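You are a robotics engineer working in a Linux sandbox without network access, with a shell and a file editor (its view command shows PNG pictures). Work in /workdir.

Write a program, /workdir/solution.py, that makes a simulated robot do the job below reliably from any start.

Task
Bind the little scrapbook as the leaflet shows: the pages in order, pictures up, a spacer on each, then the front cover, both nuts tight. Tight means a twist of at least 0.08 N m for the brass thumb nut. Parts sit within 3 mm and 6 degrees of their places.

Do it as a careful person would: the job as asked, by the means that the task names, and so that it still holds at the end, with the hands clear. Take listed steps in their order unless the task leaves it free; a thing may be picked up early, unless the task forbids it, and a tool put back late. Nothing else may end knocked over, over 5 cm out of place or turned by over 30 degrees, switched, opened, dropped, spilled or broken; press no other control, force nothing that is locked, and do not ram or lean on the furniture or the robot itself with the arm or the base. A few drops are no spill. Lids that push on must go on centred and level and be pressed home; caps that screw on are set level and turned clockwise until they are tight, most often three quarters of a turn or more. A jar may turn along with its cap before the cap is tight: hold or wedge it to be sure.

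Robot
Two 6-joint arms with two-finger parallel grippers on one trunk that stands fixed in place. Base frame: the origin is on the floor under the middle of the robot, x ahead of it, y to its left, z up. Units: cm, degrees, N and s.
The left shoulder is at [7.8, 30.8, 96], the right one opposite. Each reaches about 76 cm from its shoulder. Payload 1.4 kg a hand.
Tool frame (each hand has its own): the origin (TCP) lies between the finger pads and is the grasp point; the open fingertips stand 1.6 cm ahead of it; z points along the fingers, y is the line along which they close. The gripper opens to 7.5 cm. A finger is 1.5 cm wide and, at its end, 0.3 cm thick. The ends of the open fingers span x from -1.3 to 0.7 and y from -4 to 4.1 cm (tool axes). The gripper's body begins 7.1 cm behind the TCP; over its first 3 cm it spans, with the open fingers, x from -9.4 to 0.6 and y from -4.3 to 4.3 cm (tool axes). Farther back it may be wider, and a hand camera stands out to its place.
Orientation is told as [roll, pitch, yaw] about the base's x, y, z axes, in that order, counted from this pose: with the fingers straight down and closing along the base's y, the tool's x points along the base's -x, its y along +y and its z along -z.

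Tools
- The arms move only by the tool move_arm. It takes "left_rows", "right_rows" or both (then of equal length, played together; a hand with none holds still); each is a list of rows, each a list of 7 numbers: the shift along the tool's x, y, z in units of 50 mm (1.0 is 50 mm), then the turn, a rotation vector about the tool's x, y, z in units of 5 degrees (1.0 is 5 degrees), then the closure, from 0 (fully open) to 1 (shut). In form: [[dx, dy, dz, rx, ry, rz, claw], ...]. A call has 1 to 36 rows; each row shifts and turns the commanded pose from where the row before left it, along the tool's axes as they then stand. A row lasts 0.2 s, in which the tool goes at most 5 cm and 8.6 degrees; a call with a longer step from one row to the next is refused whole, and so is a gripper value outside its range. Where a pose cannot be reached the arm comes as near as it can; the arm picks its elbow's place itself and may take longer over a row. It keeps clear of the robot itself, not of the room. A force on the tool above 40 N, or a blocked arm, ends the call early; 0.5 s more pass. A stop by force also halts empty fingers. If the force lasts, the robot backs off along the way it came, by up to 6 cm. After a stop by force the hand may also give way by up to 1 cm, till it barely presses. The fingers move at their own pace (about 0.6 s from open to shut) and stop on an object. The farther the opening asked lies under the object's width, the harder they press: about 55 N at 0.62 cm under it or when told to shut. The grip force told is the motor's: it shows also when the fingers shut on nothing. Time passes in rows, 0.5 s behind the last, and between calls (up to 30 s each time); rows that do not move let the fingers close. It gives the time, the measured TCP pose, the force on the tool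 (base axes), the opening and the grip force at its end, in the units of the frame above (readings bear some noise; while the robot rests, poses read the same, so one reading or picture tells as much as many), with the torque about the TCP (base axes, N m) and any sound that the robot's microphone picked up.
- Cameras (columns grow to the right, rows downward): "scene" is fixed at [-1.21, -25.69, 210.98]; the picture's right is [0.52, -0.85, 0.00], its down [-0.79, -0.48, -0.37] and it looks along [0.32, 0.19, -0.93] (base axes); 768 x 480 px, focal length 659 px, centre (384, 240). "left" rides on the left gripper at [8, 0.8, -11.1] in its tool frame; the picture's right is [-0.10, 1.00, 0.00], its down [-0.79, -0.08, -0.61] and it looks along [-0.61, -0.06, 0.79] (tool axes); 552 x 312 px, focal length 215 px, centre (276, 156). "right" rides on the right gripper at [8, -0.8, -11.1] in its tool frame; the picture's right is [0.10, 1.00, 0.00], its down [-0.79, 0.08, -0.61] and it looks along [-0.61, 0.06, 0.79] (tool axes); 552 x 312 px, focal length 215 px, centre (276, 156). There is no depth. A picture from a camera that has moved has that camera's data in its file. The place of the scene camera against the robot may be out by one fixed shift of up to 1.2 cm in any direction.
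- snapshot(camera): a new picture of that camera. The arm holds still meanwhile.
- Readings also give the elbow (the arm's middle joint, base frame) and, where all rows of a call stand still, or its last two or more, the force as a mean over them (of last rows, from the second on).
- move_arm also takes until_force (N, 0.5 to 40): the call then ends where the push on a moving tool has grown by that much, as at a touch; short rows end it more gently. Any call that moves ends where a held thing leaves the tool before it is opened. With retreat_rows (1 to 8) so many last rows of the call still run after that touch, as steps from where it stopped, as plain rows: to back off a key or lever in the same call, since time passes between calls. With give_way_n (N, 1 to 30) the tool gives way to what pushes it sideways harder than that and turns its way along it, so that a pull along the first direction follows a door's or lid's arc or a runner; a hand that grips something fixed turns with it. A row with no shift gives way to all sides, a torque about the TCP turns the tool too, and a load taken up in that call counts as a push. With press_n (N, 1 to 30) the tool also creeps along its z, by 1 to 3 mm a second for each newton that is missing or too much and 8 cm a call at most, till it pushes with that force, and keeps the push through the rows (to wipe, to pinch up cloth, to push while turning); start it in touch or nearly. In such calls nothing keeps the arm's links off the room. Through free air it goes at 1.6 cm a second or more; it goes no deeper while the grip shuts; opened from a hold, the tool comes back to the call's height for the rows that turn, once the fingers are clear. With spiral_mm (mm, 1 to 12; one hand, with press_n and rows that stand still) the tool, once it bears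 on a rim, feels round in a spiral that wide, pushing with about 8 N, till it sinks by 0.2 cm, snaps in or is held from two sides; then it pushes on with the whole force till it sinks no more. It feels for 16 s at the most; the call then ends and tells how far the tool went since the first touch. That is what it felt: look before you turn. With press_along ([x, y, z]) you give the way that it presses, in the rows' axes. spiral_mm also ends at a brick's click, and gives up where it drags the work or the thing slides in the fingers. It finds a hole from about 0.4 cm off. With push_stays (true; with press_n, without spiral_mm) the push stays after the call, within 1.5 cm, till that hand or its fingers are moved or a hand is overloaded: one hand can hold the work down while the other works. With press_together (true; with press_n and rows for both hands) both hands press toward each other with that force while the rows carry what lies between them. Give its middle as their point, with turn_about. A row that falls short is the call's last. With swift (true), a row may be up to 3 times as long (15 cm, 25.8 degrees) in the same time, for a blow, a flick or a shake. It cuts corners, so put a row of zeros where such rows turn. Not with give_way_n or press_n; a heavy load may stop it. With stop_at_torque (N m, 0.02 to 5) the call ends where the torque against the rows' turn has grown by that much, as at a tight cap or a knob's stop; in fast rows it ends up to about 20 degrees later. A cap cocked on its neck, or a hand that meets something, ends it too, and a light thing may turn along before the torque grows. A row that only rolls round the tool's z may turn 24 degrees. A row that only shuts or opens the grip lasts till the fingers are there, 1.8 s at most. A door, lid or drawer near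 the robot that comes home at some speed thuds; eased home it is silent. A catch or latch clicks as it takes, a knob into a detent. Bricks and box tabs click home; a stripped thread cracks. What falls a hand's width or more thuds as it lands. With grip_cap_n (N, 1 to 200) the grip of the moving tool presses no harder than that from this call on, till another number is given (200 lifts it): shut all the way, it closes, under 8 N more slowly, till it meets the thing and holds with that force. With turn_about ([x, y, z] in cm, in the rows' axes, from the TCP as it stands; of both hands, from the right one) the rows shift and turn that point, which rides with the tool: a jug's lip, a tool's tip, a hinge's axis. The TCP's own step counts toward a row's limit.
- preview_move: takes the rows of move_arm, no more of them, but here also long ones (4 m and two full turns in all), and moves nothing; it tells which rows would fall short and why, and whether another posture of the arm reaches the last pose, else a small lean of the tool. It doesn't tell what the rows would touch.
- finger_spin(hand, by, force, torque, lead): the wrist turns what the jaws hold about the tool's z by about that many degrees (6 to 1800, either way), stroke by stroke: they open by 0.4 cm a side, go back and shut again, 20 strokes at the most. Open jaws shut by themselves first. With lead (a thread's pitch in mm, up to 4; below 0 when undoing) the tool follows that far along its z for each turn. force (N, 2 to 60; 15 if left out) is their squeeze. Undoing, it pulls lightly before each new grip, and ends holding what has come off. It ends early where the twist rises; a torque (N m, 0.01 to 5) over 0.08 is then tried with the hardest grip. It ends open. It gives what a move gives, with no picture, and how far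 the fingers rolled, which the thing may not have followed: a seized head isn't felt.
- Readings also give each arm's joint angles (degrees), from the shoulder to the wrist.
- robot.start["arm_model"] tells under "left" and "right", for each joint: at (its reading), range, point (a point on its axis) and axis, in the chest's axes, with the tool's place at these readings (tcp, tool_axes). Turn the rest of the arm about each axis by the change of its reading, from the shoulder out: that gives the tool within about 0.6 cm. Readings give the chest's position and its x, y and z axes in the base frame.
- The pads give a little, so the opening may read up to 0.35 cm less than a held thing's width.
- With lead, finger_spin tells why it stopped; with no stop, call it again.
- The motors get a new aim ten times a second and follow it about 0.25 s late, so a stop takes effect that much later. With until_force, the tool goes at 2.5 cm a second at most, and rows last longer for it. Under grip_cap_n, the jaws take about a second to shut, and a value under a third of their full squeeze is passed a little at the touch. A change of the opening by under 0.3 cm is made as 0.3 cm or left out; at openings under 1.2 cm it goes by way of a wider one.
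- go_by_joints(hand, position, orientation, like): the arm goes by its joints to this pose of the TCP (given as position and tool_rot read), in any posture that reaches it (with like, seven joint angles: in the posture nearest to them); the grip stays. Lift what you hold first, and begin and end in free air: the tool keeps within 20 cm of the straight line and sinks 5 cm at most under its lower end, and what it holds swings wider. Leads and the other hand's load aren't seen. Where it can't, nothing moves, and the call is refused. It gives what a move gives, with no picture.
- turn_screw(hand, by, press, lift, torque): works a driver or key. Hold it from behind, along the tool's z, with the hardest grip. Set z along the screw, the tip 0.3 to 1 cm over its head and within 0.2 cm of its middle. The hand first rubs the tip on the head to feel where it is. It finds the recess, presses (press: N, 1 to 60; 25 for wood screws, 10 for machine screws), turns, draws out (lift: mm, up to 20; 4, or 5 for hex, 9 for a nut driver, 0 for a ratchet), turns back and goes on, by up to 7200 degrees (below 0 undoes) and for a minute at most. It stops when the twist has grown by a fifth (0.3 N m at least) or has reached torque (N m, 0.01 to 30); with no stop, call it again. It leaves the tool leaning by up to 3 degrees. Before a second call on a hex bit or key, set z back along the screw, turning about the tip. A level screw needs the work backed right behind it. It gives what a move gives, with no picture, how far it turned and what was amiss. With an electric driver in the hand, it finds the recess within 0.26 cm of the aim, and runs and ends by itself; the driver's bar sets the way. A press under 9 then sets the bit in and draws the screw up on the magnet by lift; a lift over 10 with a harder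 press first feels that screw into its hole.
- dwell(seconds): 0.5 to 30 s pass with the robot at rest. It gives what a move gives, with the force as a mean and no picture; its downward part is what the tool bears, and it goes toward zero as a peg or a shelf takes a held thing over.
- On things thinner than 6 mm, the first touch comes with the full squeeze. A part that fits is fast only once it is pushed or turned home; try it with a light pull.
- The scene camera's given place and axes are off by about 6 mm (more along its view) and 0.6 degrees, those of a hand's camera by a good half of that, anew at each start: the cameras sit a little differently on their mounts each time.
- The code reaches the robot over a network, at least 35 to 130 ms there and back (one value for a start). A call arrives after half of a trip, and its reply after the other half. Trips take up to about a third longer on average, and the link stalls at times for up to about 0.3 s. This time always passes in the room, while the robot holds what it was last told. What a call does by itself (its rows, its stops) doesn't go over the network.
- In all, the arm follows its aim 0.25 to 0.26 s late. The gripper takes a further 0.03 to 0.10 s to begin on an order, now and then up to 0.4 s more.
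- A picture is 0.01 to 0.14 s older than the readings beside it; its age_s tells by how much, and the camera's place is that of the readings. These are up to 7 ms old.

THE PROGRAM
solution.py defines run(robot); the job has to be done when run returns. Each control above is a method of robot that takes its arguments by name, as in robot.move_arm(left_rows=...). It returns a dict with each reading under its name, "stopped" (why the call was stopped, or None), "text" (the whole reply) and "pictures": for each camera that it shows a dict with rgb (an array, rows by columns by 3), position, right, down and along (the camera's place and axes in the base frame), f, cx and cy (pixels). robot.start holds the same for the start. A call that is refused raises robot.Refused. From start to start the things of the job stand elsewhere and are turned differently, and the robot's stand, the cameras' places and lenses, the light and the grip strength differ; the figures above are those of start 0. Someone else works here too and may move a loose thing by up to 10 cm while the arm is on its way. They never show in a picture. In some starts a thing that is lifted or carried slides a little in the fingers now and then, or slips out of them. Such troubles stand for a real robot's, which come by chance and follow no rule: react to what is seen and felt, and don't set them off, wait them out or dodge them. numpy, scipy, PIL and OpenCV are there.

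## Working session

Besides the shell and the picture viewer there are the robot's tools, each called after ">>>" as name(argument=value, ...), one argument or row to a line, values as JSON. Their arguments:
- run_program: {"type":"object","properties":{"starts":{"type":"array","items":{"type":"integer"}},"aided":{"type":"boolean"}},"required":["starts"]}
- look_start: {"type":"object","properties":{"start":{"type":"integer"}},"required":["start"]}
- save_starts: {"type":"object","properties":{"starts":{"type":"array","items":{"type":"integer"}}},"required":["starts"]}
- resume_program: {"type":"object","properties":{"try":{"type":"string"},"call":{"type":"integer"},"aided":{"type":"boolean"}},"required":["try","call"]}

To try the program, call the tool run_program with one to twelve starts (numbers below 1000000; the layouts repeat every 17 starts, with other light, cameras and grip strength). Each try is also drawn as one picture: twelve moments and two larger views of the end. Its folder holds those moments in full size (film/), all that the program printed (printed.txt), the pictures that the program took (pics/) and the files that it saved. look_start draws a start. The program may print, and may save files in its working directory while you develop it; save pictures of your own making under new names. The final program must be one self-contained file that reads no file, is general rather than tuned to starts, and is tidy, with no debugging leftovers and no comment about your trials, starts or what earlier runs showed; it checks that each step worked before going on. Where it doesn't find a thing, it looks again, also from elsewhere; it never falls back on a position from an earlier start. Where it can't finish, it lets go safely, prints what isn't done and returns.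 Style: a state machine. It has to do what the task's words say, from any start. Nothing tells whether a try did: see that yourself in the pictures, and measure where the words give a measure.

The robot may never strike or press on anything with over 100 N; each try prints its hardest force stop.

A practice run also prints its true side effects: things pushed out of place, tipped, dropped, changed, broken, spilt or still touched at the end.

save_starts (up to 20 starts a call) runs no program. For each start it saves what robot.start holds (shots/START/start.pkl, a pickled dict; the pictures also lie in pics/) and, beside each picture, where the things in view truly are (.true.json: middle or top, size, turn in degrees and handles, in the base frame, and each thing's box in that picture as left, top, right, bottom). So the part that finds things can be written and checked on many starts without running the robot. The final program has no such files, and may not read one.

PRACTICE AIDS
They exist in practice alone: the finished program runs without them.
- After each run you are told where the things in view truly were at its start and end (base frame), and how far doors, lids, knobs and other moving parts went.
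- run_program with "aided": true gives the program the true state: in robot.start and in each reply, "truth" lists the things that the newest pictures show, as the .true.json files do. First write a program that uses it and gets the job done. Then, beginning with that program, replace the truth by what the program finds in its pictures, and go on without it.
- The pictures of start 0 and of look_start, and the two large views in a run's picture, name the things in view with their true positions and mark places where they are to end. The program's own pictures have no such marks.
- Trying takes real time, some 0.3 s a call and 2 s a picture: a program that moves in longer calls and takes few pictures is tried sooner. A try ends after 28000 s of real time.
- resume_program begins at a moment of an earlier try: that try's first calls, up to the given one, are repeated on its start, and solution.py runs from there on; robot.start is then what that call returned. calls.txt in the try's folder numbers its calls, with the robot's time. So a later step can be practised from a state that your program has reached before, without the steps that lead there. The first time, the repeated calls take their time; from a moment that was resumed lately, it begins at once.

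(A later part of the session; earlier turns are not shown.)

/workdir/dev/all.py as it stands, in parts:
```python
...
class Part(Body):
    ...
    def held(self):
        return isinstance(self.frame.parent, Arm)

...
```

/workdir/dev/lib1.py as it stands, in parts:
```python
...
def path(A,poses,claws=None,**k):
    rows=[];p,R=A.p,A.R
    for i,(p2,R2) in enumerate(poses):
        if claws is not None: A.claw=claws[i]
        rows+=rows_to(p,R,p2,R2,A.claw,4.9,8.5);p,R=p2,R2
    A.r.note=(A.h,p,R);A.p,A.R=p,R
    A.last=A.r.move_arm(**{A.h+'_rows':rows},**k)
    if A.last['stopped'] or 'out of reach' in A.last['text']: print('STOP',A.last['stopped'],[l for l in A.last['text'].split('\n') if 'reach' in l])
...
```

>>> run_program(
  starts=[300000,300001,300002,300003,300004,300005,300006,300007,300008,300009,300010,300011],
)

```text
start 300000: the program ran to its end; ended at 1028 s after 581 calls; force stops 0; side effects: none; picture: runs/046_start300000/film.png
truly, at the start (base frame, cm): blue scrapbook page middle [47.0, 10.0, 75.7], turned -90.0 degrees; grey spacer strip middle [46.5, -18.5, 75.5], turned -90.0 degrees; yellow scrapbook page middle [56.2, 24.5, 75.7], turned -90.0 degrees; grey spacer strip middle [46.5, -24.0, 75.5], turned -90.0 degrees; green scrapbook page middle [56.2, 10.0, 75.7], turned -90.0 degrees; grey spacer strip middle [46.5, -29.5, 75.5], turned -90.0 degrees; pink scrapbook page middle [47.0, 24.5, 75.7], turned -90.0 degrees; grey spacer strip middle [46.5, -35.0, 75.5], turned -90.0 degrees; scrapbook front middle [56.2, -21.6, 75.6], turned -90.0 degrees; brass thumb nut middle [58.1, -39.3, 74.9], turned -33.0 degrees; brass thumb nut middle [57.1, -44.4, 74.0], turned 48.0 degrees; green craft board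 middle [52.0, -5.0, 74.6], turned -90.0 degrees; scrapbook back middle [54.5, -5.1, 77.1], turned -90.0 degrees
truly, at the end (base frame, cm): blue scrapbook page middle [54.5, -4.9, 76.0], turned -89.0 degrees; grey spacer strip middle [54.5, -0.2, 76.1], turned -89.0 degrees; yellow scrapbook page middle [54.5, -4.9, 76.5], turned -90.0 degrees; grey spacer strip middle [54.5, -0.2, 77.1], turned -90.0 degrees; green scrapbook page middle [54.5, -4.9, 77.0], turned -90.0 degrees; grey spacer strip middle [54.5, -0.2, 76.6], turned -90.0 degrees; pink scrapbook page middle [54.5, -4.9, 77.6], turned -90.0 degrees; grey spacer strip middle [54.5, -0.2, 77.7], turned -90.0 degrees; scrapbook front middle [54.5, -5.0, 78.0], turned -90.0 degrees; brass thumb nut middle [56.3, -0.2, 78.8], turned 7.0 degrees; brass thumb nut middle [52.7, -0.2, 78.8], turned -149.0 degrees; orange t-shirt middle [66.1, 53.7, 77.3], its own corners (two of the hem, then the upper outer ends) [[58.8, 53.7, 73.6], [66.0, 55.1, 73.6], [71.4, 44.3, 73.6], [61.2, 62.1, 73.6]], the middle of its top edge [74.0, 52.7, 74.2], 19% lying open; green craft board middle [52.0, -5.0, 74.6], turned -90.0 degrees; scrapbook back middle [54.5, -5.0, 77.1], turned -90.0 degrees
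The scrapbook is bound.

start 300001: the program ran to its end; ended at 1119 s after 606 calls; force stops 0; side effects: none; picture: runs/046_start300001/film.png
truly, at the start (base frame, cm): blue scrapbook page middle [42.0, 10.0, 75.7], turned -90.0 degrees; grey spacer strip middle [41.5, -18.5, 75.5], turned -90.0 degrees; yellow scrapbook page middle [51.2, 24.5, 75.7], turned -90.0 degrees; grey spacer strip middle [41.5, -24.0, 75.5], turned -90.0 degrees; green scrapbook page middle [51.2, 10.0, 75.7], turned -90.0 degrees; grey spacer strip middle [41.5, -29.5, 75.5], turned -90.0 degrees; pink scrapbook page middle [42.0, 24.5, 75.7], turned -90.0 degrees; grey spacer strip middle [41.5, -35.0, 75.5], turned -90.0 degrees; scrapbook front middle [51.2, -21.6, 75.6], turned -90.0 degrees; brass thumb nut middle [51.2, -32.5, 74.9], turned -90.0 degrees; brass thumb nut middle [51.2, -37.5, 74.9], turned -90.0 degrees; green craft board middle [47.0, -5.0, 74.6], turned -90.0 degrees; scrapbook back middle [49.5, -5.1, 77.1], turned -90.0 degrees
truly, at the end (base frame, cm): blue scrapbook page middle [49.5, -5.0, 76.0], turned -90.0 degrees; grey spacer strip middle [49.5, -0.3, 76.1], turned -90.0 degrees; yellow scrapbook page middle [49.6, -5.0, 76.5], turned -89.0 degrees; grey spacer strip middle [49.5, -0.3, 76.6], turned -89.0 degrees; green scrapbook page middle [49.6, -5.0, 77.0], turned -89.0 degrees; grey spacer strip middle [49.4, -0.3, 77.1], turned -89.0 degrees; pink scrapbook page middle [49.4, -5.1, 77.6], turned -90.0 degrees; grey spacer strip middle [49.4, -0.4, 77.6], turned -90.0 degrees; scrapbook front middle [49.5, -5.0, 78.0], turned -90.0 degrees; brass thumb nut middle [51.3, -0.3, 78.8], turned -20.0 degrees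; brass thumb nut middle [47.7, -0.3, 78.8], turned 9.0 degrees; orange t-shirt middle [61.1, 53.7, 77.3], its own corners (two of the hem, then the upper outer ends) [[53.8, 53.7, 73.6], [61.0, 55.1, 73.6], [66.4, 44.4, 73.6], [56.2, 62.1, 73.6]], the middle of its top edge [69.0, 52.7, 74.2], 19% lying open; green craft board middle [47.0, -5.0, 74.6], turned -90.0 degrees; scrapbook back middle [49.5, -5.1, 77.1], turned -90.0 degrees
The scrapbook is bound.

start 300002: the program ran to its end; ended at 1235 s after 703 calls; force stops 0; side effects: none; picture: runs/046_start300002/film.png
truly, at the start (base frame, cm): blue scrapbook page middle [42.0, 10.0, 75.7], turned -90.0 degrees; grey spacer strip middle [41.5, -18.5, 75.5], turned -90.0 degrees; yellow scrapbook page middle [51.2, 24.5, 75.7], turned -90.0 degrees; grey spacer strip middle [41.5, -24.0, 75.5], turned -90.0 degrees; green scrapbook page middle [51.2, 10.0, 75.7], turned -90.0 degrees; grey spacer strip middle [41.5, -29.5, 75.5], turned -90.0 degrees; pink scrapbook page middle [42.0, 24.5, 75.7], turned -90.0 degrees; grey spacer strip middle [41.5, -35.0, 75.5], turned -90.0 degrees; scrapbook front middle [51.2, -21.6, 75.6], turned -90.0 degrees; brass thumb nut middle [50.0, -33.9, 74.9], turned 121.0 degrees; brass thumb nut middle [51.7, -42.6, 74.9], turned -71.0 degrees; green craft board middle [47.0, -5.0, 74.6], turned -90.0 degrees; scrapbook back middle [49.5, -5.1, 77.1], turned -90.0 degrees
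truly, at the end (base frame, cm): blue scrapbook page middle [49.6, -5.0, 76.0], turned -89.0 degrees; grey spacer strip middle [49.5, -0.3, 76.1], turned -89.0 degrees; yellow scrapbook page middle [49.6, -5.0, 76.5], turned -89.0 degrees; grey spacer strip middle [49.5, -0.3, 76.6], turned -89.0 degrees; green scrapbook page middle [49.6, -5.0, 77.1], turned -89.0 degrees; grey spacer strip middle [49.5, -0.3, 77.7], turned -89.0 degrees; pink scrapbook page middle [49.6, -5.0, 77.6], turned -89.0 degrees; grey spacer strip middle [49.5, -0.3, 77.1], turned -89.0 degrees; scrapbook front middle [49.6, -5.0, 78.0], turned -88.0 degrees; brass thumb nut middle [51.3, -0.3, 78.8], turned 89.0 degrees; brass thumb nut middle [47.7, -0.3, 78.8], turned 29.0 degrees; orange t-shirt middle [61.1, 53.7, 77.3], its own corners (two of the hem, then the upper outer ends) [[53.8, 53.7, 73.6], [61.0, 55.1, 73.6], [66.4, 44.4, 73.6], [56.2, 62.1, 73.6]], the middle of its top edge [69.0, 52.7, 74.2], 19% lying open; green craft board middle [47.0, -5.0, 74.6], turned -90.0 degrees; scrapbook back middle [49.5, -5.1, 77.1], turned -89.0 degrees
The scrapbook is bound.

start 300003: the program ran to its end; ended at 1072 s after 590 calls; force stops 0; side effects: none; picture: runs/046_start300003/film.png
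truly, at the start (base frame, cm): blue scrapbook page middle [42.0, 5.0, 75.7], turned -90.0 degrees; grey spacer strip middle [41.5, -23.5, 75.5], turned -90.0 degrees; yellow scrapbook page middle [51.2, 19.5, 75.7], turned -90.0 degrees; grey spacer strip middle [41.5, -29.0, 75.5], turned -90.0 degrees; green scrapbook page middle [51.2, 5.0, 75.7], turned -90.0 degrees; grey spacer strip middle [41.5, -34.5, 75.5], turned -90.0 degrees; pink scrapbook page middle [42.0, 19.5, 75.7], turned -90.0 degrees; grey spacer strip middle [41.5, -40.0, 75.5], turned -90.0 degrees; scrapbook front middle [51.2, -26.6, 75.6], turned -90.0 degrees; brass thumb nut middle [50.5, -40.5, 74.9], turned -34.0 degrees; brass thumb nut middle [50.5, -46.1, 74.9], turned 117.0 degrees; orange t-shirt middle [61.1, 48.7, 77.3], its own corners (two of the hem, then the upper outer ends) [[53.8, 48.7, 73.6], [61.0, 50.1, 73.6], [66.4, 39.4, 73.6], [56.2, 57.1, 73.6]], the middle of its top edge [69.0, 47.7, 74.2], 19% lying open
truly, at the end (base frame, cm): blue scrapbook page middle [49.5, -10.1, 76.0], turned -89.0 degrees; grey spacer strip middle [49.5, -5.4, 76.1], turned -89.0 degrees; yellow scrapbook page middle [49.5, -10.0, 76.5], turned -90.0 degrees; grey spacer strip middle [49.5, -5.3, 76.6], turned -90.0 degrees; green scrapbook page middle [49.5, -10.0, 77.0], turned -90.0 degrees; grey spacer strip middle [49.5, -5.4, 77.1], turned -90.0 degrees; pink scrapbook page middle [49.5, -10.1, 77.6], turned -90.0 degrees; grey spacer strip middle [49.4, -5.4, 77.7], turned -90.0 degrees; scrapbook front middle [49.4, -10.1, 78.0], turned -89.0 degrees; brass thumb nut middle [51.3, -5.3, 78.8], turned -59.0 degrees; brass thumb nut middle [47.7, -5.3, 78.8], turned -150.0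 degrees; orange t-shirt middle [61.1, 48.7, 77.3], its own corners (two of the hem, then the upper outer ends) [[53.8, 48.7, 73.6], [61.0, 50.1, 73.6], [66.4, 39.4, 73.6], [56.2, 57.1, 73.6]], the middle of its top edge [69.0, 47.7, 74.2], 19% lying open; green craft board middle [47.0, -10.0, 74.6], turned -90.0 degrees; scrapbook back middle [49.5, -10.1, 77.1], turned -90.0 degrees
The scrapbook is bound.

start 300004: the program ran to its end; ended at 1098 s after 608 calls; force stops 0; side effects: none; picture: runs/046_start300004/film.png
truly, at the start (base frame, cm): blue scrapbook page middle [42.0, 10.0, 75.7], turned -90.0 degrees; grey spacer strip middle [41.5, -18.5, 75.5], turned -90.0 degrees; yellow scrapbook page middle [51.2, 24.5, 75.7], turned -90.0 degrees; grey spacer strip middle [41.5, -24.0, 75.5], turned -90.0 degrees; green scrapbook page middle [51.2, 10.0, 75.7], turned -90.0 degrees; grey spacer strip middle [41.5, -29.5, 75.5], turned -90.0 degrees; pink scrapbook page middle [42.0, 24.5, 75.7], turned -90.0 degrees; grey spacer strip middle [41.5, -35.0, 75.5], turned -90.0 degrees; scrapbook front middle [51.2, -21.6, 75.6], turned -90.0 degrees; brass thumb nut middle [51.2, -32.5, 74.9], turned -90.0 degrees; brass thumb nut middle [50.6, -41.9, 74.9], turned 160.0 degrees; green craft board middle [47.0, -5.0, 74.6], turned -90.0 degrees; scrapbook back middle [49.5, -5.1, 77.1], turned -90.0 degrees
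truly, at the end (base frame, cm): blue scrapbook page middle [49.4, -5.0, 76.0], turned -90.0 degrees; grey spacer strip middle [49.5, -0.3, 76.1], turned -90.0 degrees; yellow scrapbook page middle [49.5, -5.0, 76.5], turned -90.0 degrees; grey spacer strip middle [49.5, -0.3, 76.6], turned -90.0 degrees; green scrapbook page middle [49.5, -5.0, 77.0], turned -90.0 degrees; grey spacer strip middle [49.5, -0.3, 77.1], turned -90.0 degrees; pink scrapbook page middle [49.5, -5.0, 77.6], turned -90.0 degrees; grey spacer strip middle [49.4, -0.3, 77.7], turned -88.0 degrees; scrapbook front middle [49.5, -5.0, 78.0], turned -89.0 degrees; brass thumb nut middle [51.3, -0.3, 78.8], turned -32.0 degrees; brass thumb nut middle [47.7, -0.3, 78.8], turned -110.0 degrees; orange t-shirt middle [61.1, 53.7, 77.3], its own corners (two of the hem, then the upper outer ends) [[53.8, 53.7, 73.6], [61.0, 55.1, 73.6], [66.4, 44.4, 73.6], [56.2, 62.1, 73.6]], the middle of its top edge [69.0, 52.7, 74.2], 19% lying open; green craft board middle [47.0, -5.0, 74.6], turned -90.0 degrees; scrapbook back middle [49.5, -5.1, 77.1], turned -90.0 degrees
The scrapbook is bound.

start 300005: the program ran to its end; ended at 1075 s after 599 calls; force stops 0; side effects: none; picture: runs/046_start300005/film.png
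truly, at the start (base frame, cm): blue scrapbook page middle [42.0, 20.0, 75.7], turned -90.0 degrees; grey spacer strip middle [41.5, -8.5, 75.5], turned -90.0 degrees; yellow scrapbook page middle [51.2, 34.5, 75.7], turned -90.0 degrees; grey spacer strip middle [41.5, -14.0, 75.5], turned -90.0 degrees; green scrapbook page middle [51.2, 20.0, 75.7], turned -90.0 degrees; grey spacer strip middle [41.5, -19.5, 75.5], turned -90.0 degrees; pink scrapbook page middle [42.0, 34.5, 75.7], turned -90.0 degrees; grey spacer strip middle [41.5, -25.0, 75.5], turned -90.0 degrees; scrapbook front middle [51.2, -11.6, 75.6], turned -90.0 degrees; brass thumb nut middle [53.0, -25.9, 74.9], turned -46.0 degrees; brass thumb nut middle [52.3, -32.6, 74.9], turned -14.0 degrees; green craft board middle [47.0, 5.0, 74.6], turned -90.0 degrees; scrapbook back middle [49.5, 4.9, 77.1], turned -90.0 degrees
truly, at the end (base frame, cm): blue scrapbook page middle [49.5, 5.1, 76.0], turned -90.0 degrees; yellow scrapbook page middle [49.6, 5.1, 76.5], turned -90.0 degrees; green scrapbook page middle [49.6, 5.1, 77.0], turned -90.0 degrees; pink scrapbook page middle [49.6, 5.1, 77.6], turned -90.0 degrees; scrapbook front middle [49.6, 5.0, 78.0], turned -90.0 degrees; brass thumb nut middle [51.4, 9.7, 78.8], turned -9.0 degrees; brass thumb nut middle [47.8, 9.7, 78.8], turned 45.0 degrees; green craft board middle [47.0, 5.0, 74.6], turned -90.0 degrees; scrapbook back middle [49.6, 5.0, 77.1], turned -90.0 degrees
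The scrapbook is bound.

start 300006: the program ran to its end; ended at 1094 s after 600 calls; force stops 0; side effects: none; picture: runs/046_start300006/film.png
truly, at the start (base frame, cm): blue scrapbook page middle [42.0, 20.0, 75.7], turned -90.0 degrees; grey spacer strip middle [41.5, -8.5, 75.5], turned -90.0 degrees; yellow scrapbook page middle [51.2, 34.5, 75.7], turned -90.0 degrees; grey spacer strip middle [41.5, -14.0, 75.5], turned -90.0 degrees; green scrapbook page middle [51.2, 20.0, 75.7], turned -90.0 degrees; grey spacer strip middle [41.5, -19.5, 75.5], turned -90.0 degrees; pink scrapbook page middle [42.0, 34.5, 75.7], turned -90.0 degrees; grey spacer strip middle [41.5, -25.0, 75.5], turned -90.0 degrees; scrapbook front middle [51.2, -11.5, 75.6], turned -90.0 degrees; brass thumb nut middle [50.1, -23.7, 74.9], turned 142.0 degrees; brass thumb nut middle [50.4, -35.4, 74.0], turned 5.0 degrees; green craft board middle [47.0, 5.0, 74.6], turned -90.0 degrees; scrapbook back middle [49.5, 5.0, 77.1], turned -90.0 degrees
truly, at the end (base frame, cm): blue scrapbook page middle [49.6, 5.0, 76.0], turned -89.0 degrees; yellow scrapbook page middle [49.6, 5.1, 76.5], turned -89.0 degrees; grey spacer strip middle [49.5, 9.8, 76.6], turned -89.0 degrees; green scrapbook page middle [49.6, 5.1, 77.0], turned -89.0 degrees; grey spacer strip middle [49.5, 9.8, 77.1], turned -89.0 degrees; pink scrapbook page middle [49.5, 5.0, 77.6], turned -89.0 degrees; scrapbook front middle [49.6, 5.0, 78.0], turned -89.0 degrees; brass thumb nut middle [51.3, 9.7, 78.8], turned 153.0 degrees; brass thumb nut middle [47.7, 9.7, 78.8], turned 96.0 degrees; green craft board middle [47.0, 5.0, 74.6], turned -90.0 degrees; scrapbook back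 middle [49.6, 5.0, 77.1], turned -90.0 degrees; orange t-shirt middle [61.1, 63.7, 77.3], its own corners (two of the hem, then the upper outer ends) [[53.7, 63.7, 73.6], [61.0, 65.1, 73.6], [66.4, 54.4, 73.6], [56.1, 72.2, 73.6]], the middle of its top edge [69.0, 62.8, 74.2], 19% lying open
The scrapbook is bound.

start 300007: the program ran to its end; ended at 1260 s after 692 calls; force stops 0; side effects: none; picture: runs/046_start300007/film.png
truly, at the start (base frame, cm): blue scrapbook page middle [47.0, 5.0, 75.7], turned -90.0 degrees; grey spacer strip middle [46.5, -23.5, 75.5], turned -90.0 degrees; yellow scrapbook page middle [56.2, 19.5, 75.7], turned -90.0 degrees; grey spacer strip middle [46.5, -29.0, 75.5], turned -90.0 degrees; green scrapbook page middle [56.2, 5.0, 75.7], turned -90.0 degrees; grey spacer strip middle [46.5, -34.5, 75.5], turned -90.0 degrees; pink scrapbook page middle [47.0, 19.5, 75.7], turned -90.0 degrees; grey spacer strip middle [46.5, -40.0, 75.5], turned -90.0 degrees; scrapbook front middle [56.2, -26.6, 75.6], turned -90.0 degrees; brass thumb nut middle [56.2, -37.5, 74.9], turned -90.0 degrees; brass thumb nut middle [54.1, -49.1, 74.0], turned -31.0 degrees; green craft board middle [52.0, -10.0, 74.6], turned -90.0 degrees; scrapbook back middle [54.5, -10.1, 77.1], turned -90.0 degrees
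truly, at the end (base frame, cm): blue scrapbook page middle [54.5, -10.0, 76.0], turned -90.0 degrees; grey spacer strip middle [54.5, -5.3, 76.1], turned -90.0 degrees; yellow scrapbook page middle [54.4, -9.9, 76.5], turned -90.0 degrees; grey spacer strip middle [54.4, -5.2, 76.6], turned -90.0 degrees; green scrapbook page middle [54.5, -9.9, 77.0], turned -89.0 degrees; grey spacer strip middle [54.4, -5.2, 77.1], turned -89.0 degrees; pink scrapbook page middle [54.5, -10.0, 77.6], turned -89.0 degrees; grey spacer strip middle [54.4, -5.3, 77.7], turned -90.0 degrees; scrapbook front middle [54.5, -10.1, 78.0], turned -89.0 degrees; brass thumb nut middle [56.3, -5.3, 78.8], turned -40.0 degrees; brass thumb nut middle [52.7, -5.3, 78.8], turned 69.0 degrees; green craft board middle [52.0, -10.0, 74.6], turned -90.0 degrees; scrapbook back middle [54.5, -10.0, 77.1], turned -90.0 degrees; orange t-shirt middle [66.1, 48.7, 77.3], its own corners (two of the hem, then the upper outer ends) [[58.8, 48.7, 73.6], [66.0, 50.1, 73.6], [71.4, 39.3, 73.6], [61.2, 57.1, 73.6]], the middle of its top edge [74.0, 47.7, 74.2], 19% lying open
The scrapbook is bound.

start 300008: the program ran to its end; ended at 1070 s after 566 calls; force stops 0; side effects: none; picture: runs/046_start300008/film.png
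truly, at the start (base frame, cm): blue scrapbook page middle [42.0, 10.0, 75.7], turned -90.0 degrees; grey spacer strip middle [41.5, -18.5, 75.5], turned -90.0 degrees; yellow scrapbook page middle [51.2, 24.5, 75.7], turned -90.0 degrees; grey spacer strip middle [41.5, -24.0, 75.5], turned -90.0 degrees; green scrapbook page middle [51.2, 10.0, 75.7], turned -90.0 degrees; grey spacer strip middle [41.5, -29.5, 75.5], turned -90.0 degrees; pink scrapbook page middle [42.0, 24.5, 75.7], turned -90.0 degrees; grey spacer strip middle [41.5, -35.0, 75.5], turned -90.0 degrees; scrapbook front middle [51.2, -21.6, 75.6], turned -90.0 degrees; brass thumb nut middle [49.8, -34.8, 74.9], turned 103.0 degrees; brass thumb nut middle [49.5, -39.1, 74.9], turned 71.0 degrees; green craft board middle [47.0, -5.0, 74.6], turned -90.0 degrees; scrapbook back middle [49.5, -5.1, 77.1], turned -90.0 degrees
truly, at the end (base frame, cm): blue scrapbook page middle [49.6, -5.0, 76.0], turned -89.0 degrees; yellow scrapbook page middle [49.6, -4.9, 76.5], turned -90.0 degrees; green scrapbook page middle [49.6, -5.0, 77.1], turned -90.0 degrees; pink scrapbook page middle [49.6, -5.0, 77.6], turned -89.0 degrees; scrapbook front middle [49.6, -5.1, 78.0], turned -89.0 degrees; brass thumb nut middle [51.3, -0.3, 78.8], turned 150.0 degrees; brass thumb nut middle [47.7, -0.3, 78.8], turned 161.0 degrees; orange t-shirt middle [61.1, 53.7, 77.3], its own corners (two of the hem, then the upper outer ends) [[53.8, 53.7, 73.6], [61.0, 55.1, 73.6], [66.4, 44.4, 73.6], [56.2, 62.1, 73.6]], the middle of its top edge [69.0, 52.7, 74.2], 19% lying open; green craft board middle [47.0, -5.0, 74.6], turned -90.0 degrees; scrapbook back middle [49.6, -5.0, 77.1], turned -90.0 degrees
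The scrapbook is bound.

start 300009: the program ran to its end; ended at 1146 s after 648 calls; force stops 0; side effects: none; picture: runs/046_start300009/film.png
truly, at the start (base frame, cm): blue scrapbook page middle [47.0, 10.0, 75.7], turned -90.0 degrees; grey spacer strip middle [46.5, -18.5, 75.5], turned -90.0 degrees; yellow scrapbook page middle [56.2, 24.5, 75.7], turned -90.0 degrees; grey spacer strip middle [46.5, -24.0, 75.5], turned -90.0 degrees; green scrapbook page middle [56.2, 10.0, 75.7], turned -90.0 degrees; grey spacer strip middle [46.5, -29.5, 75.5], turned -90.0 degrees; pink scrapbook page middle [47.0, 24.5, 75.7], turned -90.0 degrees; grey spacer strip middle [46.5, -35.0, 75.5], turned -90.0 degrees; scrapbook front middle [56.2, -21.6, 75.6], turned -90.0 degrees; brass thumb nut middle [56.2, -32.5, 74.9], turned -90.0 degrees; brass thumb nut middle [57.1, -40.9, 74.9], turned -61.0 degrees; green craft board middle [52.0, -5.0, 74.6], turned -90.0 degrees; scrapbook back middle [54.5, -5.1, 77.1], turned -90.0 degrees
truly, at the end (base frame, cm): blue scrapbook page middle [54.5, -5.0, 76.0], turned -90.0 degrees; grey spacer strip middle [54.6, -0.3, 76.1], turned -90.0 degrees; yellow scrapbook page middle [54.6, -4.9, 76.5], turned -90.0 degrees; grey spacer strip middle [54.5, -0.2, 76.6], turned -90.0 degrees; green scrapbook page middle [54.6, -4.9, 77.0], turned -90.0 degrees; grey spacer strip middle [54.5, -0.2, 77.1], turned -90.0 degrees; pink scrapbook page middle [54.6, -4.9, 77.6], turned -89.0 degrees; grey spacer strip middle [54.4, -0.3, 77.6], turned -91.0 degrees; scrapbook front middle [54.5, -5.0, 78.0], turned -89.0 degrees; brass thumb nut middle [56.3, -0.3, 78.8], turned -51.0 degrees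; brass thumb nut middle [52.7, -0.3, 78.8], turned -10.0 degrees; orange t-shirt middle [66.1, 53.7, 77.3], its own corners (two of the hem, then the upper outer ends) [[58.8, 53.7, 73.6], [66.0, 55.1, 73.6], [71.4, 44.3, 73.6], [61.2, 62.1, 73.6]], the middle of its top edge [74.0, 52.7, 74.2], 19% lying open; green craft board middle [52.1, -5.0, 74.6], turned -90.0 degrees; scrapbook back middle [54.5, -5.0, 77.1], turned -90.0 degrees
The scrapbook is bound.

start 300010: the program ran to its end; ended at 1138 s after 616 calls; force stops 0; side effects: none; picture: runs/046_start300010/film.png
truly, at the start (base frame, cm): blue scrapbook page middle [47.0, 5.0, 75.7], turned -90.0 degrees; grey spacer strip middle [46.5, -23.5, 75.5], turned -90.0 degrees; yellow scrapbook page middle [56.2, 19.5, 75.7], turned -90.0 degrees; grey spacer strip middle [46.5, -29.0, 75.5], turned -90.0 degrees; green scrapbook page middle [56.2, 5.0, 75.7], turned -90.0 degrees; grey spacer strip middle [46.5, -34.5, 75.5], turned -90.0 degrees; pink scrapbook page middle [47.0, 19.5, 75.7], turned -90.0 degrees; grey spacer strip middle [46.5, -40.0, 75.5], turned -90.0 degrees; scrapbook front middle [56.2, -26.6, 75.6], turned -90.0 degrees; brass thumb nut middle [56.2, -37.5, 74.9], turned -90.0 degrees; brass thumb nut middle [54.6, -43.6, 74.9], turned -73.0 degrees; green craft board middle [52.0, -10.0, 74.6], turned -90.0 degrees; scrapbook back middle [54.5, -10.1, 77.1], turned -90.0 degrees
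truly, at the end (base frame, cm): blue scrapbook page middle [54.5, -10.0, 76.0], turned -90.0 degrees; grey spacer strip middle [54.5, -5.3, 76.1], turned -90.0 degrees; yellow scrapbook page middle [54.5, -10.0, 76.5], turned -90.0 degrees; grey spacer strip middle [54.5, -5.3, 76.6], turned -90.0 degrees; green scrapbook page middle [54.5, -10.0, 77.1], turned -90.0 degrees; grey spacer strip middle [54.5, -5.3, 77.1], turned -90.0 degrees; pink scrapbook page middle [54.4, -10.0, 77.6], turned -90.0 degrees; grey spacer strip middle [54.5, -5.3, 77.7], turned -90.0 degrees; scrapbook front middle [54.5, -10.0, 78.0], turned -90.0 degrees; brass thumb nut middle [56.3, -5.3, 78.8], turned -55.0 degrees; brass thumb nut middle [52.7, -5.3, 78.8], turned -16.0 degrees; green craft board middle [52.0, -10.0, 74.6], turned -90.0 degrees; scrapbook back middle [54.5, -10.0, 77.1], turned -90.0 degrees; orange t-shirt middle [66.1, 48.7, 77.3], its own corners (two of the hem, then the upper outer ends) [[58.8, 48.7, 73.6], [66.0, 50.1, 73.6], [71.4, 39.3, 73.6], [61.2, 57.1, 73.6]], the middle of its top edge [74.0, 47.7, 74.2], 19% lying open
The scrapbook is bound.

start 300011: the program ran to its end; ended at 974 s after 512 calls; force stops 0; side effects: none; picture: runs/046_start300011/film.png
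truly, at the start (base frame, cm): blue scrapbook page middle [32.0, 20.0, 75.7], turned -90.0 degrees; grey spacer strip middle [31.5, -8.5, 75.5], turned -90.0 degrees; yellow scrapbook page middle [41.2, 34.5, 75.7], turned -90.0 degrees; grey spacer strip middle [31.5, -14.0, 75.5], turned -90.0 degrees; green scrapbook page middle [41.2, 20.0, 75.7], turned -90.0 degrees; grey spacer strip middle [31.5, -19.5, 75.5], turned -90.0 degrees; pink scrapbook page middle [32.0, 34.5, 75.7], turned -90.0 degrees; grey spacer strip middle [31.5, -25.0, 75.5], turned -90.0 degrees; scrapbook front middle [41.2, -11.6, 75.6], turned -90.0 degrees; brass thumb nut middle [41.2, -22.5, 74.9], turned -90.0 degrees; brass thumb nut middle [42.7, -30.7, 74.9], turned -43.0 degrees; scrapbook back middle [39.5, 4.9, 77.1], turned -90.0 degrees; green craft board middle [37.0, 5.0, 74.6], turned -90.0 degrees; scrapbook leaflet middle [70.7, 3.9, 86.8], turned -79.0 degrees
truly, at the end (base frame, cm): blue scrapbook page middle [39.6, 4.9, 76.0], turned -89.0 degrees; yellow scrapbook page middle [39.7, 4.9, 76.5], turned -89.0 degrees; green scrapbook page middle [39.6, 5.0, 77.0], turned -89.0 degrees; pink scrapbook page middle [39.6, 5.0, 77.6], turned -89.0 degrees; scrapbook front middle [39.6, 4.9, 78.0], turned -89.0 degrees; brass thumb nut middle [41.3, 9.7, 78.8], turned 0.0 degrees; brass thumb nut middle [37.7, 9.7, 78.8], turned 83.0 degrees; orange t-shirt middle [51.1, 63.7, 77.3], its own corners (two of the hem, then the upper outer ends) [[43.8, 63.7, 73.6], [51.0, 65.1, 73.6], [56.4, 54.4, 73.6], [46.2, 72.1, 73.6]], the middle of its top edge [59.0, 62.8, 74.2], 19% lying open; scrapbook back middle [39.5, 4.9, 77.1], turned -90.0 degrees; green craft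 board middle [37.0, 5.0, 74.6], turned -90.0 degrees
The scrapbook is bound.
```

```bash
cd /workdir; cmp solution.py old/final1.py && echo "solution.py == final1"; ls runs/046_start300000; ls runs/046_start300000/film; ls runs/046_start300000/pics | tail -4; head -c 1500 runs/046_start300000/calls.txt; echo; tail -n 22 runs/046_start300000/calls.txt | cut -c1-220; cat runs/046_*/printed.txt | sort | uniq -c
```

```text
solution.py == final1
calls.txt
film
film.png
pics
printed.txt
solution.py
00_0s.png
01_48s.png
02_90s.png
03_116s.png
04_164s.png
05_234s.png
06_328s.png
07_454s.png
08_634s.png
09_749s.png
10_879s.png
11_1028s.png
630_right.json
630_right.png
634_right.json
634_right.png
1 0.8 s go_by_joints
2 3.6 s move_arm
3 4.4 s go_by_joints
4 6.1 s move_arm
5 9.3 s move_arm
6 9.4 s snapshot
7 20.5 s move_arm
8 20.5 s snapshot
9 25.7 s move_arm
10 28.5 s move_arm
11 28.5 s snapshot
12 33.1 s move_arm
13 33.1 s snapshot
14 36.0 s move_arm
15 41.1 s move_arm
16 41.9 s go_by_joints
17 42.0 s snapshot
18 45.2 s move_arm
19 45.3 s snapshot
20 48.4 s move_arm
21 48.5 s snapshot
22 50.1 s move_arm
23 50.2 s snapshot
24 52.6 s move_arm
25 52.7 s snapshot
26 54.4 s move_arm
27 54.4 s snapshot
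28 57.5 s move_arm
29 58.2 s go_by_joints
30 58.3 s snapshot
31 61.7 s move_arm
32 61.8 s snapshot
33 64.9 s move_arm
34 65.0 s snapshot
35 68.2 s move_arm
36 68.2 s snapshot
37 70.0 s move_arm
38 70.0 s snapshot
39 71.9 s move_arm
40 72.0 s snapshot
41 76.2 s move_arm
42 76.3 s snapshot
43 77.8 s move_arm
44 79.2 s move_arm
45 79.3 s snapshot
46 84.7 s move_arm
47 89.9 s move_arm
48 90.7 s go_by_joints
49 90.8 s snapshot
50 94.3 s move_arm
51 94.3 s snapshot
52 97.5 s move_arm
53 97.6 s snapshot
54 100.9 s move_arm
55 101.0 s snapshot
56 102.8 s move_arm
57 102.9 s snapshot
58 106.6 s move_arm
59 106.7 s snapshot
60 108.4 s move_arm
61 108.4 s snapshot
62 111.8 s move_arm
63 112.5 s go_by_joints
64 112.6 s snapshot
65 115.9 s move_arm
66 115.9 s snapshot
67 119.0 s move_arm
68 119.1 s snapshot
69 122.2 s move_arm
70 122.3 s snapshot
71 124.0 s move_arm
72 124.1 s snapshot
73 125.8 s move_arm
74 125.9 s snapshot
75 127.4 s move_arm
76 128.8 s move_arm
77 128.8 s snapshot
78 1
560 992.8 s snapshot
561 995.0 s move_arm
562 996.2 s move_arm
563 997.0 s go_by_joints
564 998.4 s move_arm
565 998.4 s snapshot
566 1004.3 s move_arm
567 1005.1 s go_by_joints
568 1005.2 s snapshot
569 1008.6 s move_arm
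570 1008.7 s snapshot
571 1011.7 s move_arm
572 1011.8 s snapshot
573 1014.9 s move_arm
574 1014.9 s snapshot
575 1016.5 s move_arm
576 1016.6 s snapshot
577 1019.3 s move_arm
578 1020.5 s move_arm
579 1021.9 s move_arm
580 1022.0 s snapshot
581 1027.6 s move_arm
     12 The scrapbook is bound.
```

View /workdir/runs/046_start300011/film.png

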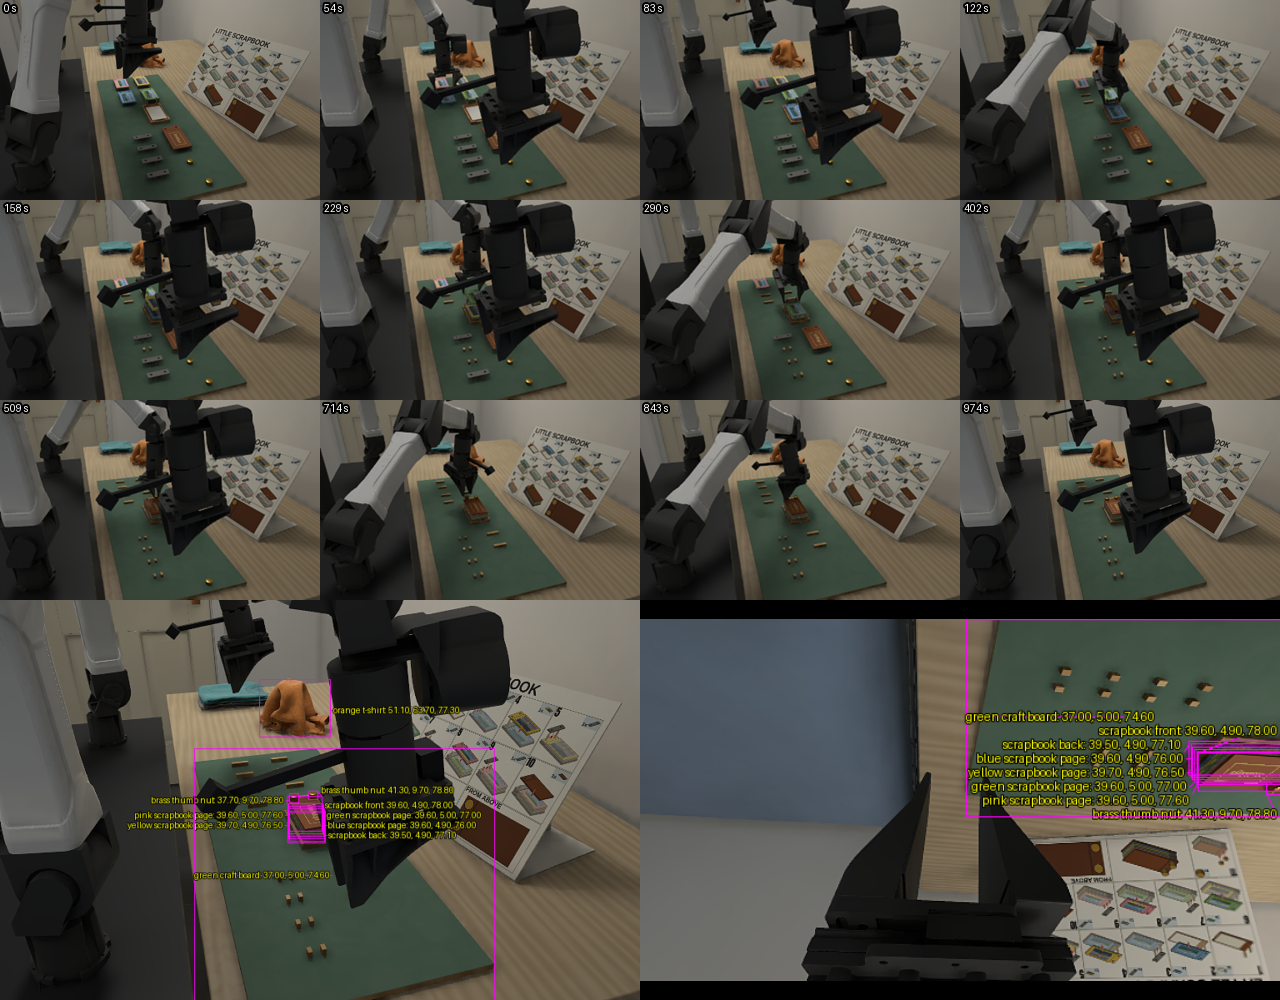

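```bash
cd /workdir; cat > dev/t74.py <<'EOF'
import glob,json,os,re,numpy as np,cv2
def sheet(ims,f,cols):
    ims=ims+[0*ims[0]]*(-len(ims)%cols)
    cv2.imwrite(f,np.vstack([np.hstack(ims[i:i+cols]) for i in range(0,len(ims),cols)]))
ends=[];scans=[]
for d in sorted(glob.glob('runs/046_*')):
    calls=[(int(a),float(b),c) for a,b,c in re.findall(r'(\d+) ([\d.]+) s (\w+)',open(d+'/calls.txt').read())]
    snaps=[i for i,c in enumerate(calls) if c[2]=='snapshot']
    pics=sorted((p for p in glob.glob(d+'/pics/*.png') if not os.path.basename(p).startswith('000')),key=lambda p:int(os.path.basename(p).split('_')[0]))
    assert len(pics)==len(snaps),(d,len(pics),len(snaps))
    im=cv2.imread(pics[-1])[20:260,110:440];im=cv2.resize(cv2.convertScaleAbs(im,alpha=105/im.mean()),None,fx=1.15,fy=1.15)
    cv2.putText(im,d[-6:],(4,16),0,.55,(0,255,255),2);ends.append(im)
    rec=[]
    for i in range(12,len(calls)-3):
        if calls[i][2]=='go_by_joints' and calls[i+1][2]!='snapshot':
            j=i-1
            while calls[j][2]=='move_arm': j-=1
            dur=np.diff([c[1] for c in calls[j:i]]).round(1)
            if len(dur)>=3 or len(dur)==2 and dur[0]<1.0:
                k=next(n for n,s in enumerate(snaps) if s>i)
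                rec.append((calls[i][0],calls[i][1],dur.tolist()))
                for p,tag in ((pics[k-1],'a'),(pics[k],'b')):
                    im=cv2.imread(p);im=cv2.resize(cv2.convertScaleAbs(im,alpha=100/im.mean())[:,60:492],None,fx=.6,fy=.6,interpolation=cv2.INTER_AREA)
                    cv2.putText(im,f'{d[-2:]}:{calls[i][0]}{tag}',(3,14),0,.5,(0,255,255),2);scans.append(im)
    print(d[-6:],rec)
sheet(ends,'v/ends.png',4)
for n in range(0,len(scans),36): sheet(scans[n:n+36],f'v/rec{n//36}.png',6)
print(len(scans)//2,'recoveries')
EOF
python3 dev/t74.py
```

```text
300000 []
300001 [(101, 165.6, [1.7, 1.0, 0.8, 0.9, 1.4])]
300002 [(93, 145.0, [2.5, 0.7, 1.2]), (306, 464.8, [1.5, 0.8, 1.2]), (338, 516.4, [2.4, 0.8, 1.2])]
300003 []
300004 [(183, 287.2, [3.4, 0.8, 1.2]), (337, 519.7, [2.2, 0.8, 1.4])]
300005 []
300006 [(418, 706.4, [1.2, 1.0, 1.2])]
300007 [(37, 89.4, [3.9, 1.0, 0.8, 0.9, 1.2])]
300008 []
300009 []
300010 []
300011 []
8 recoveries
```

View /workdir/v/ends.png

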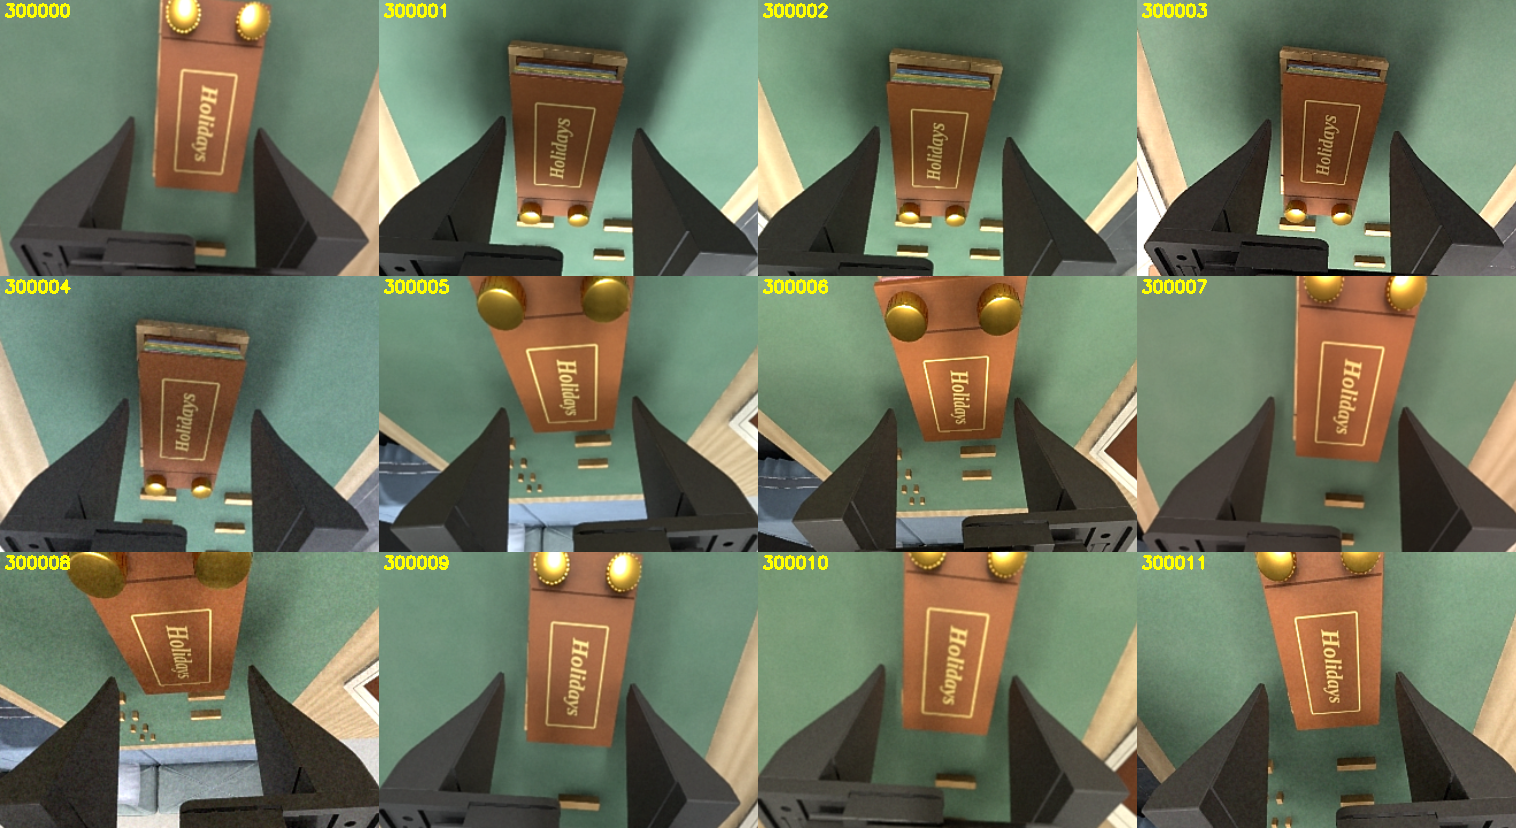

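View /workdir/v/rec0.png

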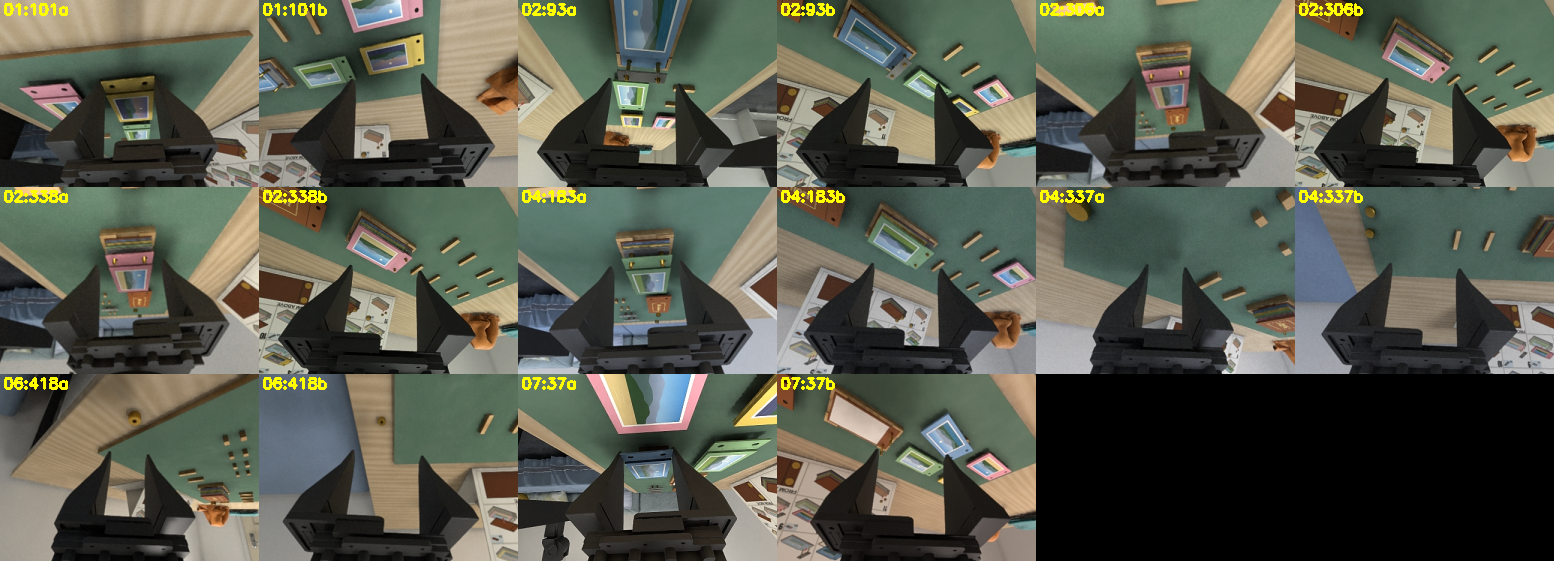

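```bash
cd /workdir; python3 - <<'EOF'
import glob,re,numpy as np
# recoveries with the part still held: a standing row, a rise, go_by_joints, snapshot
for d in sorted(glob.glob('runs/046_*')):
    calls=[(int(a),float(b),c) for a,b,c in re.findall(r'(\d+) ([\d.]+) s (\w+)',open(d+'/calls.txt').read())]
    out=[]
    for i in range(12,len(calls)-1):
        if calls[i][2]=='go_by_joints' and calls[i+1][2]=='snapshot':
            j=i-1
            while calls[j][2]=='move_arm': j-=1
            t=np.diff([c[1] for c in calls[j:i]]).round(1)
            if len(t)>=3 or len(t)==2 and t[1]<2.2: out.append((calls[i][0],t.tolist()))
    print(d[-6:],out)
EOF
for r in runs/046_*; do cmp -s $r/solution.py solution.py || echo "differs: $r"; done; echo checked
```

```text
300000 [(328, [3.4, 1.4, 3.0]), (449, [7.8, 2.0]), (466, [1.9, 1.3, 3.9])]
300001 [(351, [2.0, 1.4, 4.3]), (482, [3.2, 1.4, 5.7])]
300002 [(143, [1.8, 1.3]), (430, [2.1, 1.2]), (472, [1.9, 1.4, 4.3]), (590, [2.7, 1.3, 5.6])]
300003 [(370, [1.7, 1.4, 5.6]), (490, [3.0, 1.3, 5.6])]
300004 [(371, [2.0, 1.6, 4.4]), (491, [2.3, 1.4, 5.9])]
300005 [(363, [3.7, 1.4, 5.2, 3.6]), (483, [1.8, 1.3, 4.9, 3.4])]
300006 [(317, [4.0, 1.4, 5.4, 3.4]), (504, [1.7, 1.3, 5.4])]
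300007 [(381, [5.1, 0.8, 1.4]), (399, [4.6, 0.8, 1.2]), (415, [2.5, 1.4, 3.6]), (508, [8.6, 1.5]), (530, [2.7, 1.1]), (534, [2.6, 1.3]), (591, [3.8, 1.4, 4.8])]
300008 [(334, [2.2, 1.5, 4.3]), (442, [2.7, 1.5, 5.8])]
300009 [(388, [3.2, 1.4, 2.6]), (531, [1.9, 1.5, 3.6])]
300010 [(367, [3.3, 1.5, 3.2]), (513, [1.9, 1.4, 4.5])]
300011 [(299, [1.8, 1.4, 5.2, 3.2]), (395, [3.2, 1.4, 5.8]), (485, [8.5, 1.0, 3.3])]
checked
```

```bash
cd /workdir; python3 - <<'EOF'
import glob,re,os,numpy as np,cv2
ims=[]
for s,c in [(300000,449),(300002,143),(300002,430),(300007,381),(300007,399),(300007,508),(300007,530),(300007,534)]:
    d=f'runs/046_start{s}'
    snaps=[int(a) for a,b,n in re.findall(r'(\d+) ([\d.]+) s (\w+)',open(d+'/calls.txt').read()) if n=='snapshot']
    pics=sorted((p for p in glob.glob(d+'/pics/*.png') if not os.path.basename(p).startswith('000')),key=lambda p:int(os.path.basename(p).split('_')[0]))
    k=next(n for n,x in enumerate(snaps) if x>c)
    for j in (k-2,k-1,k):
        im=cv2.imread(pics[j]);im=cv2.convertScaleAbs(im,alpha=100/im.mean())[50:240,150:400].copy()
        cv2.putText(im,f'{s%100}:{snaps[j]}',(3,14),0,.5,(0,255,255),2);ims.append(im)
cv2.imwrite('v/held.png',np.vstack([np.hstack(ims[i:i+6]) for i in range(0,len(ims),6)]))
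EOF
```

```text
(no output)
```

View /workdir/v/held.png

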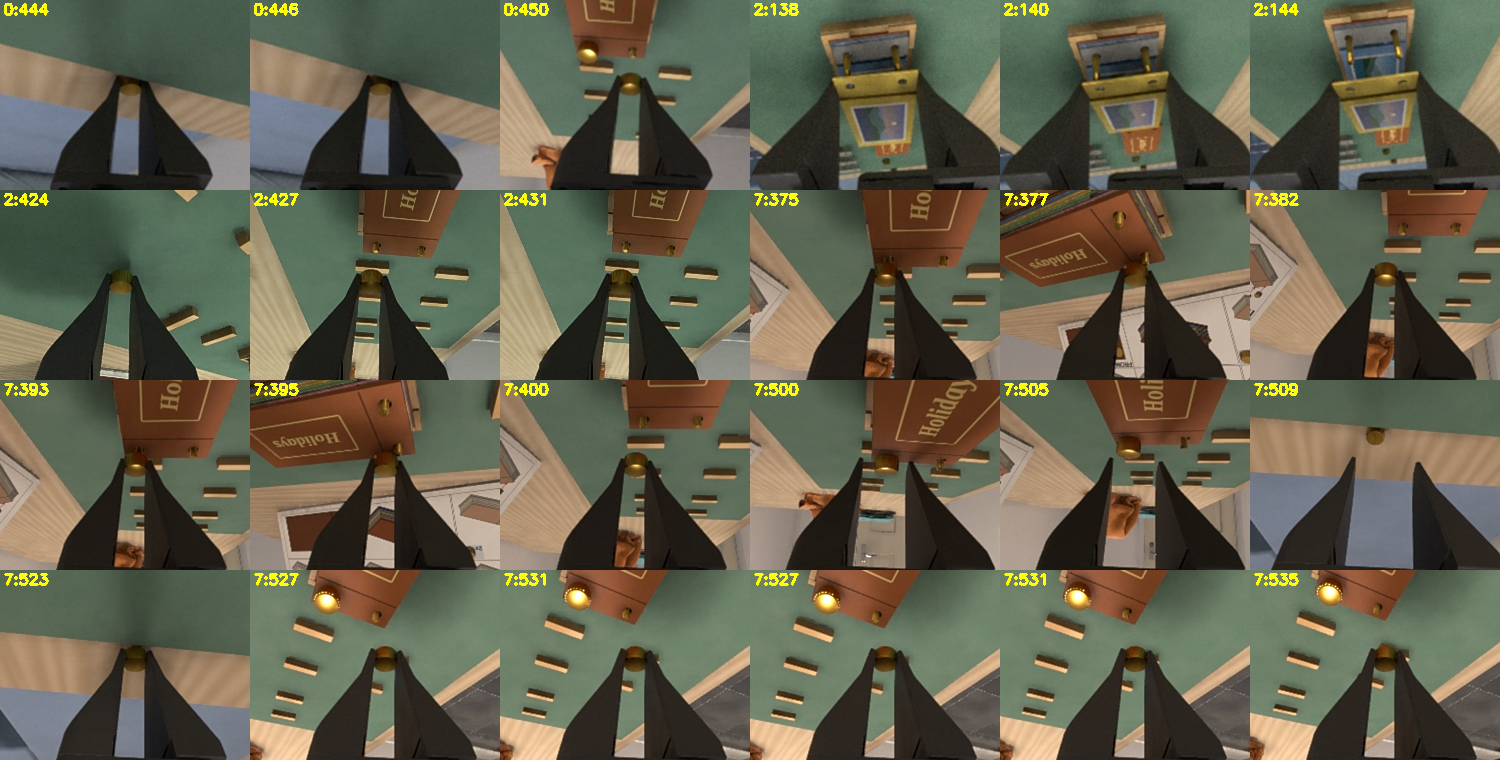

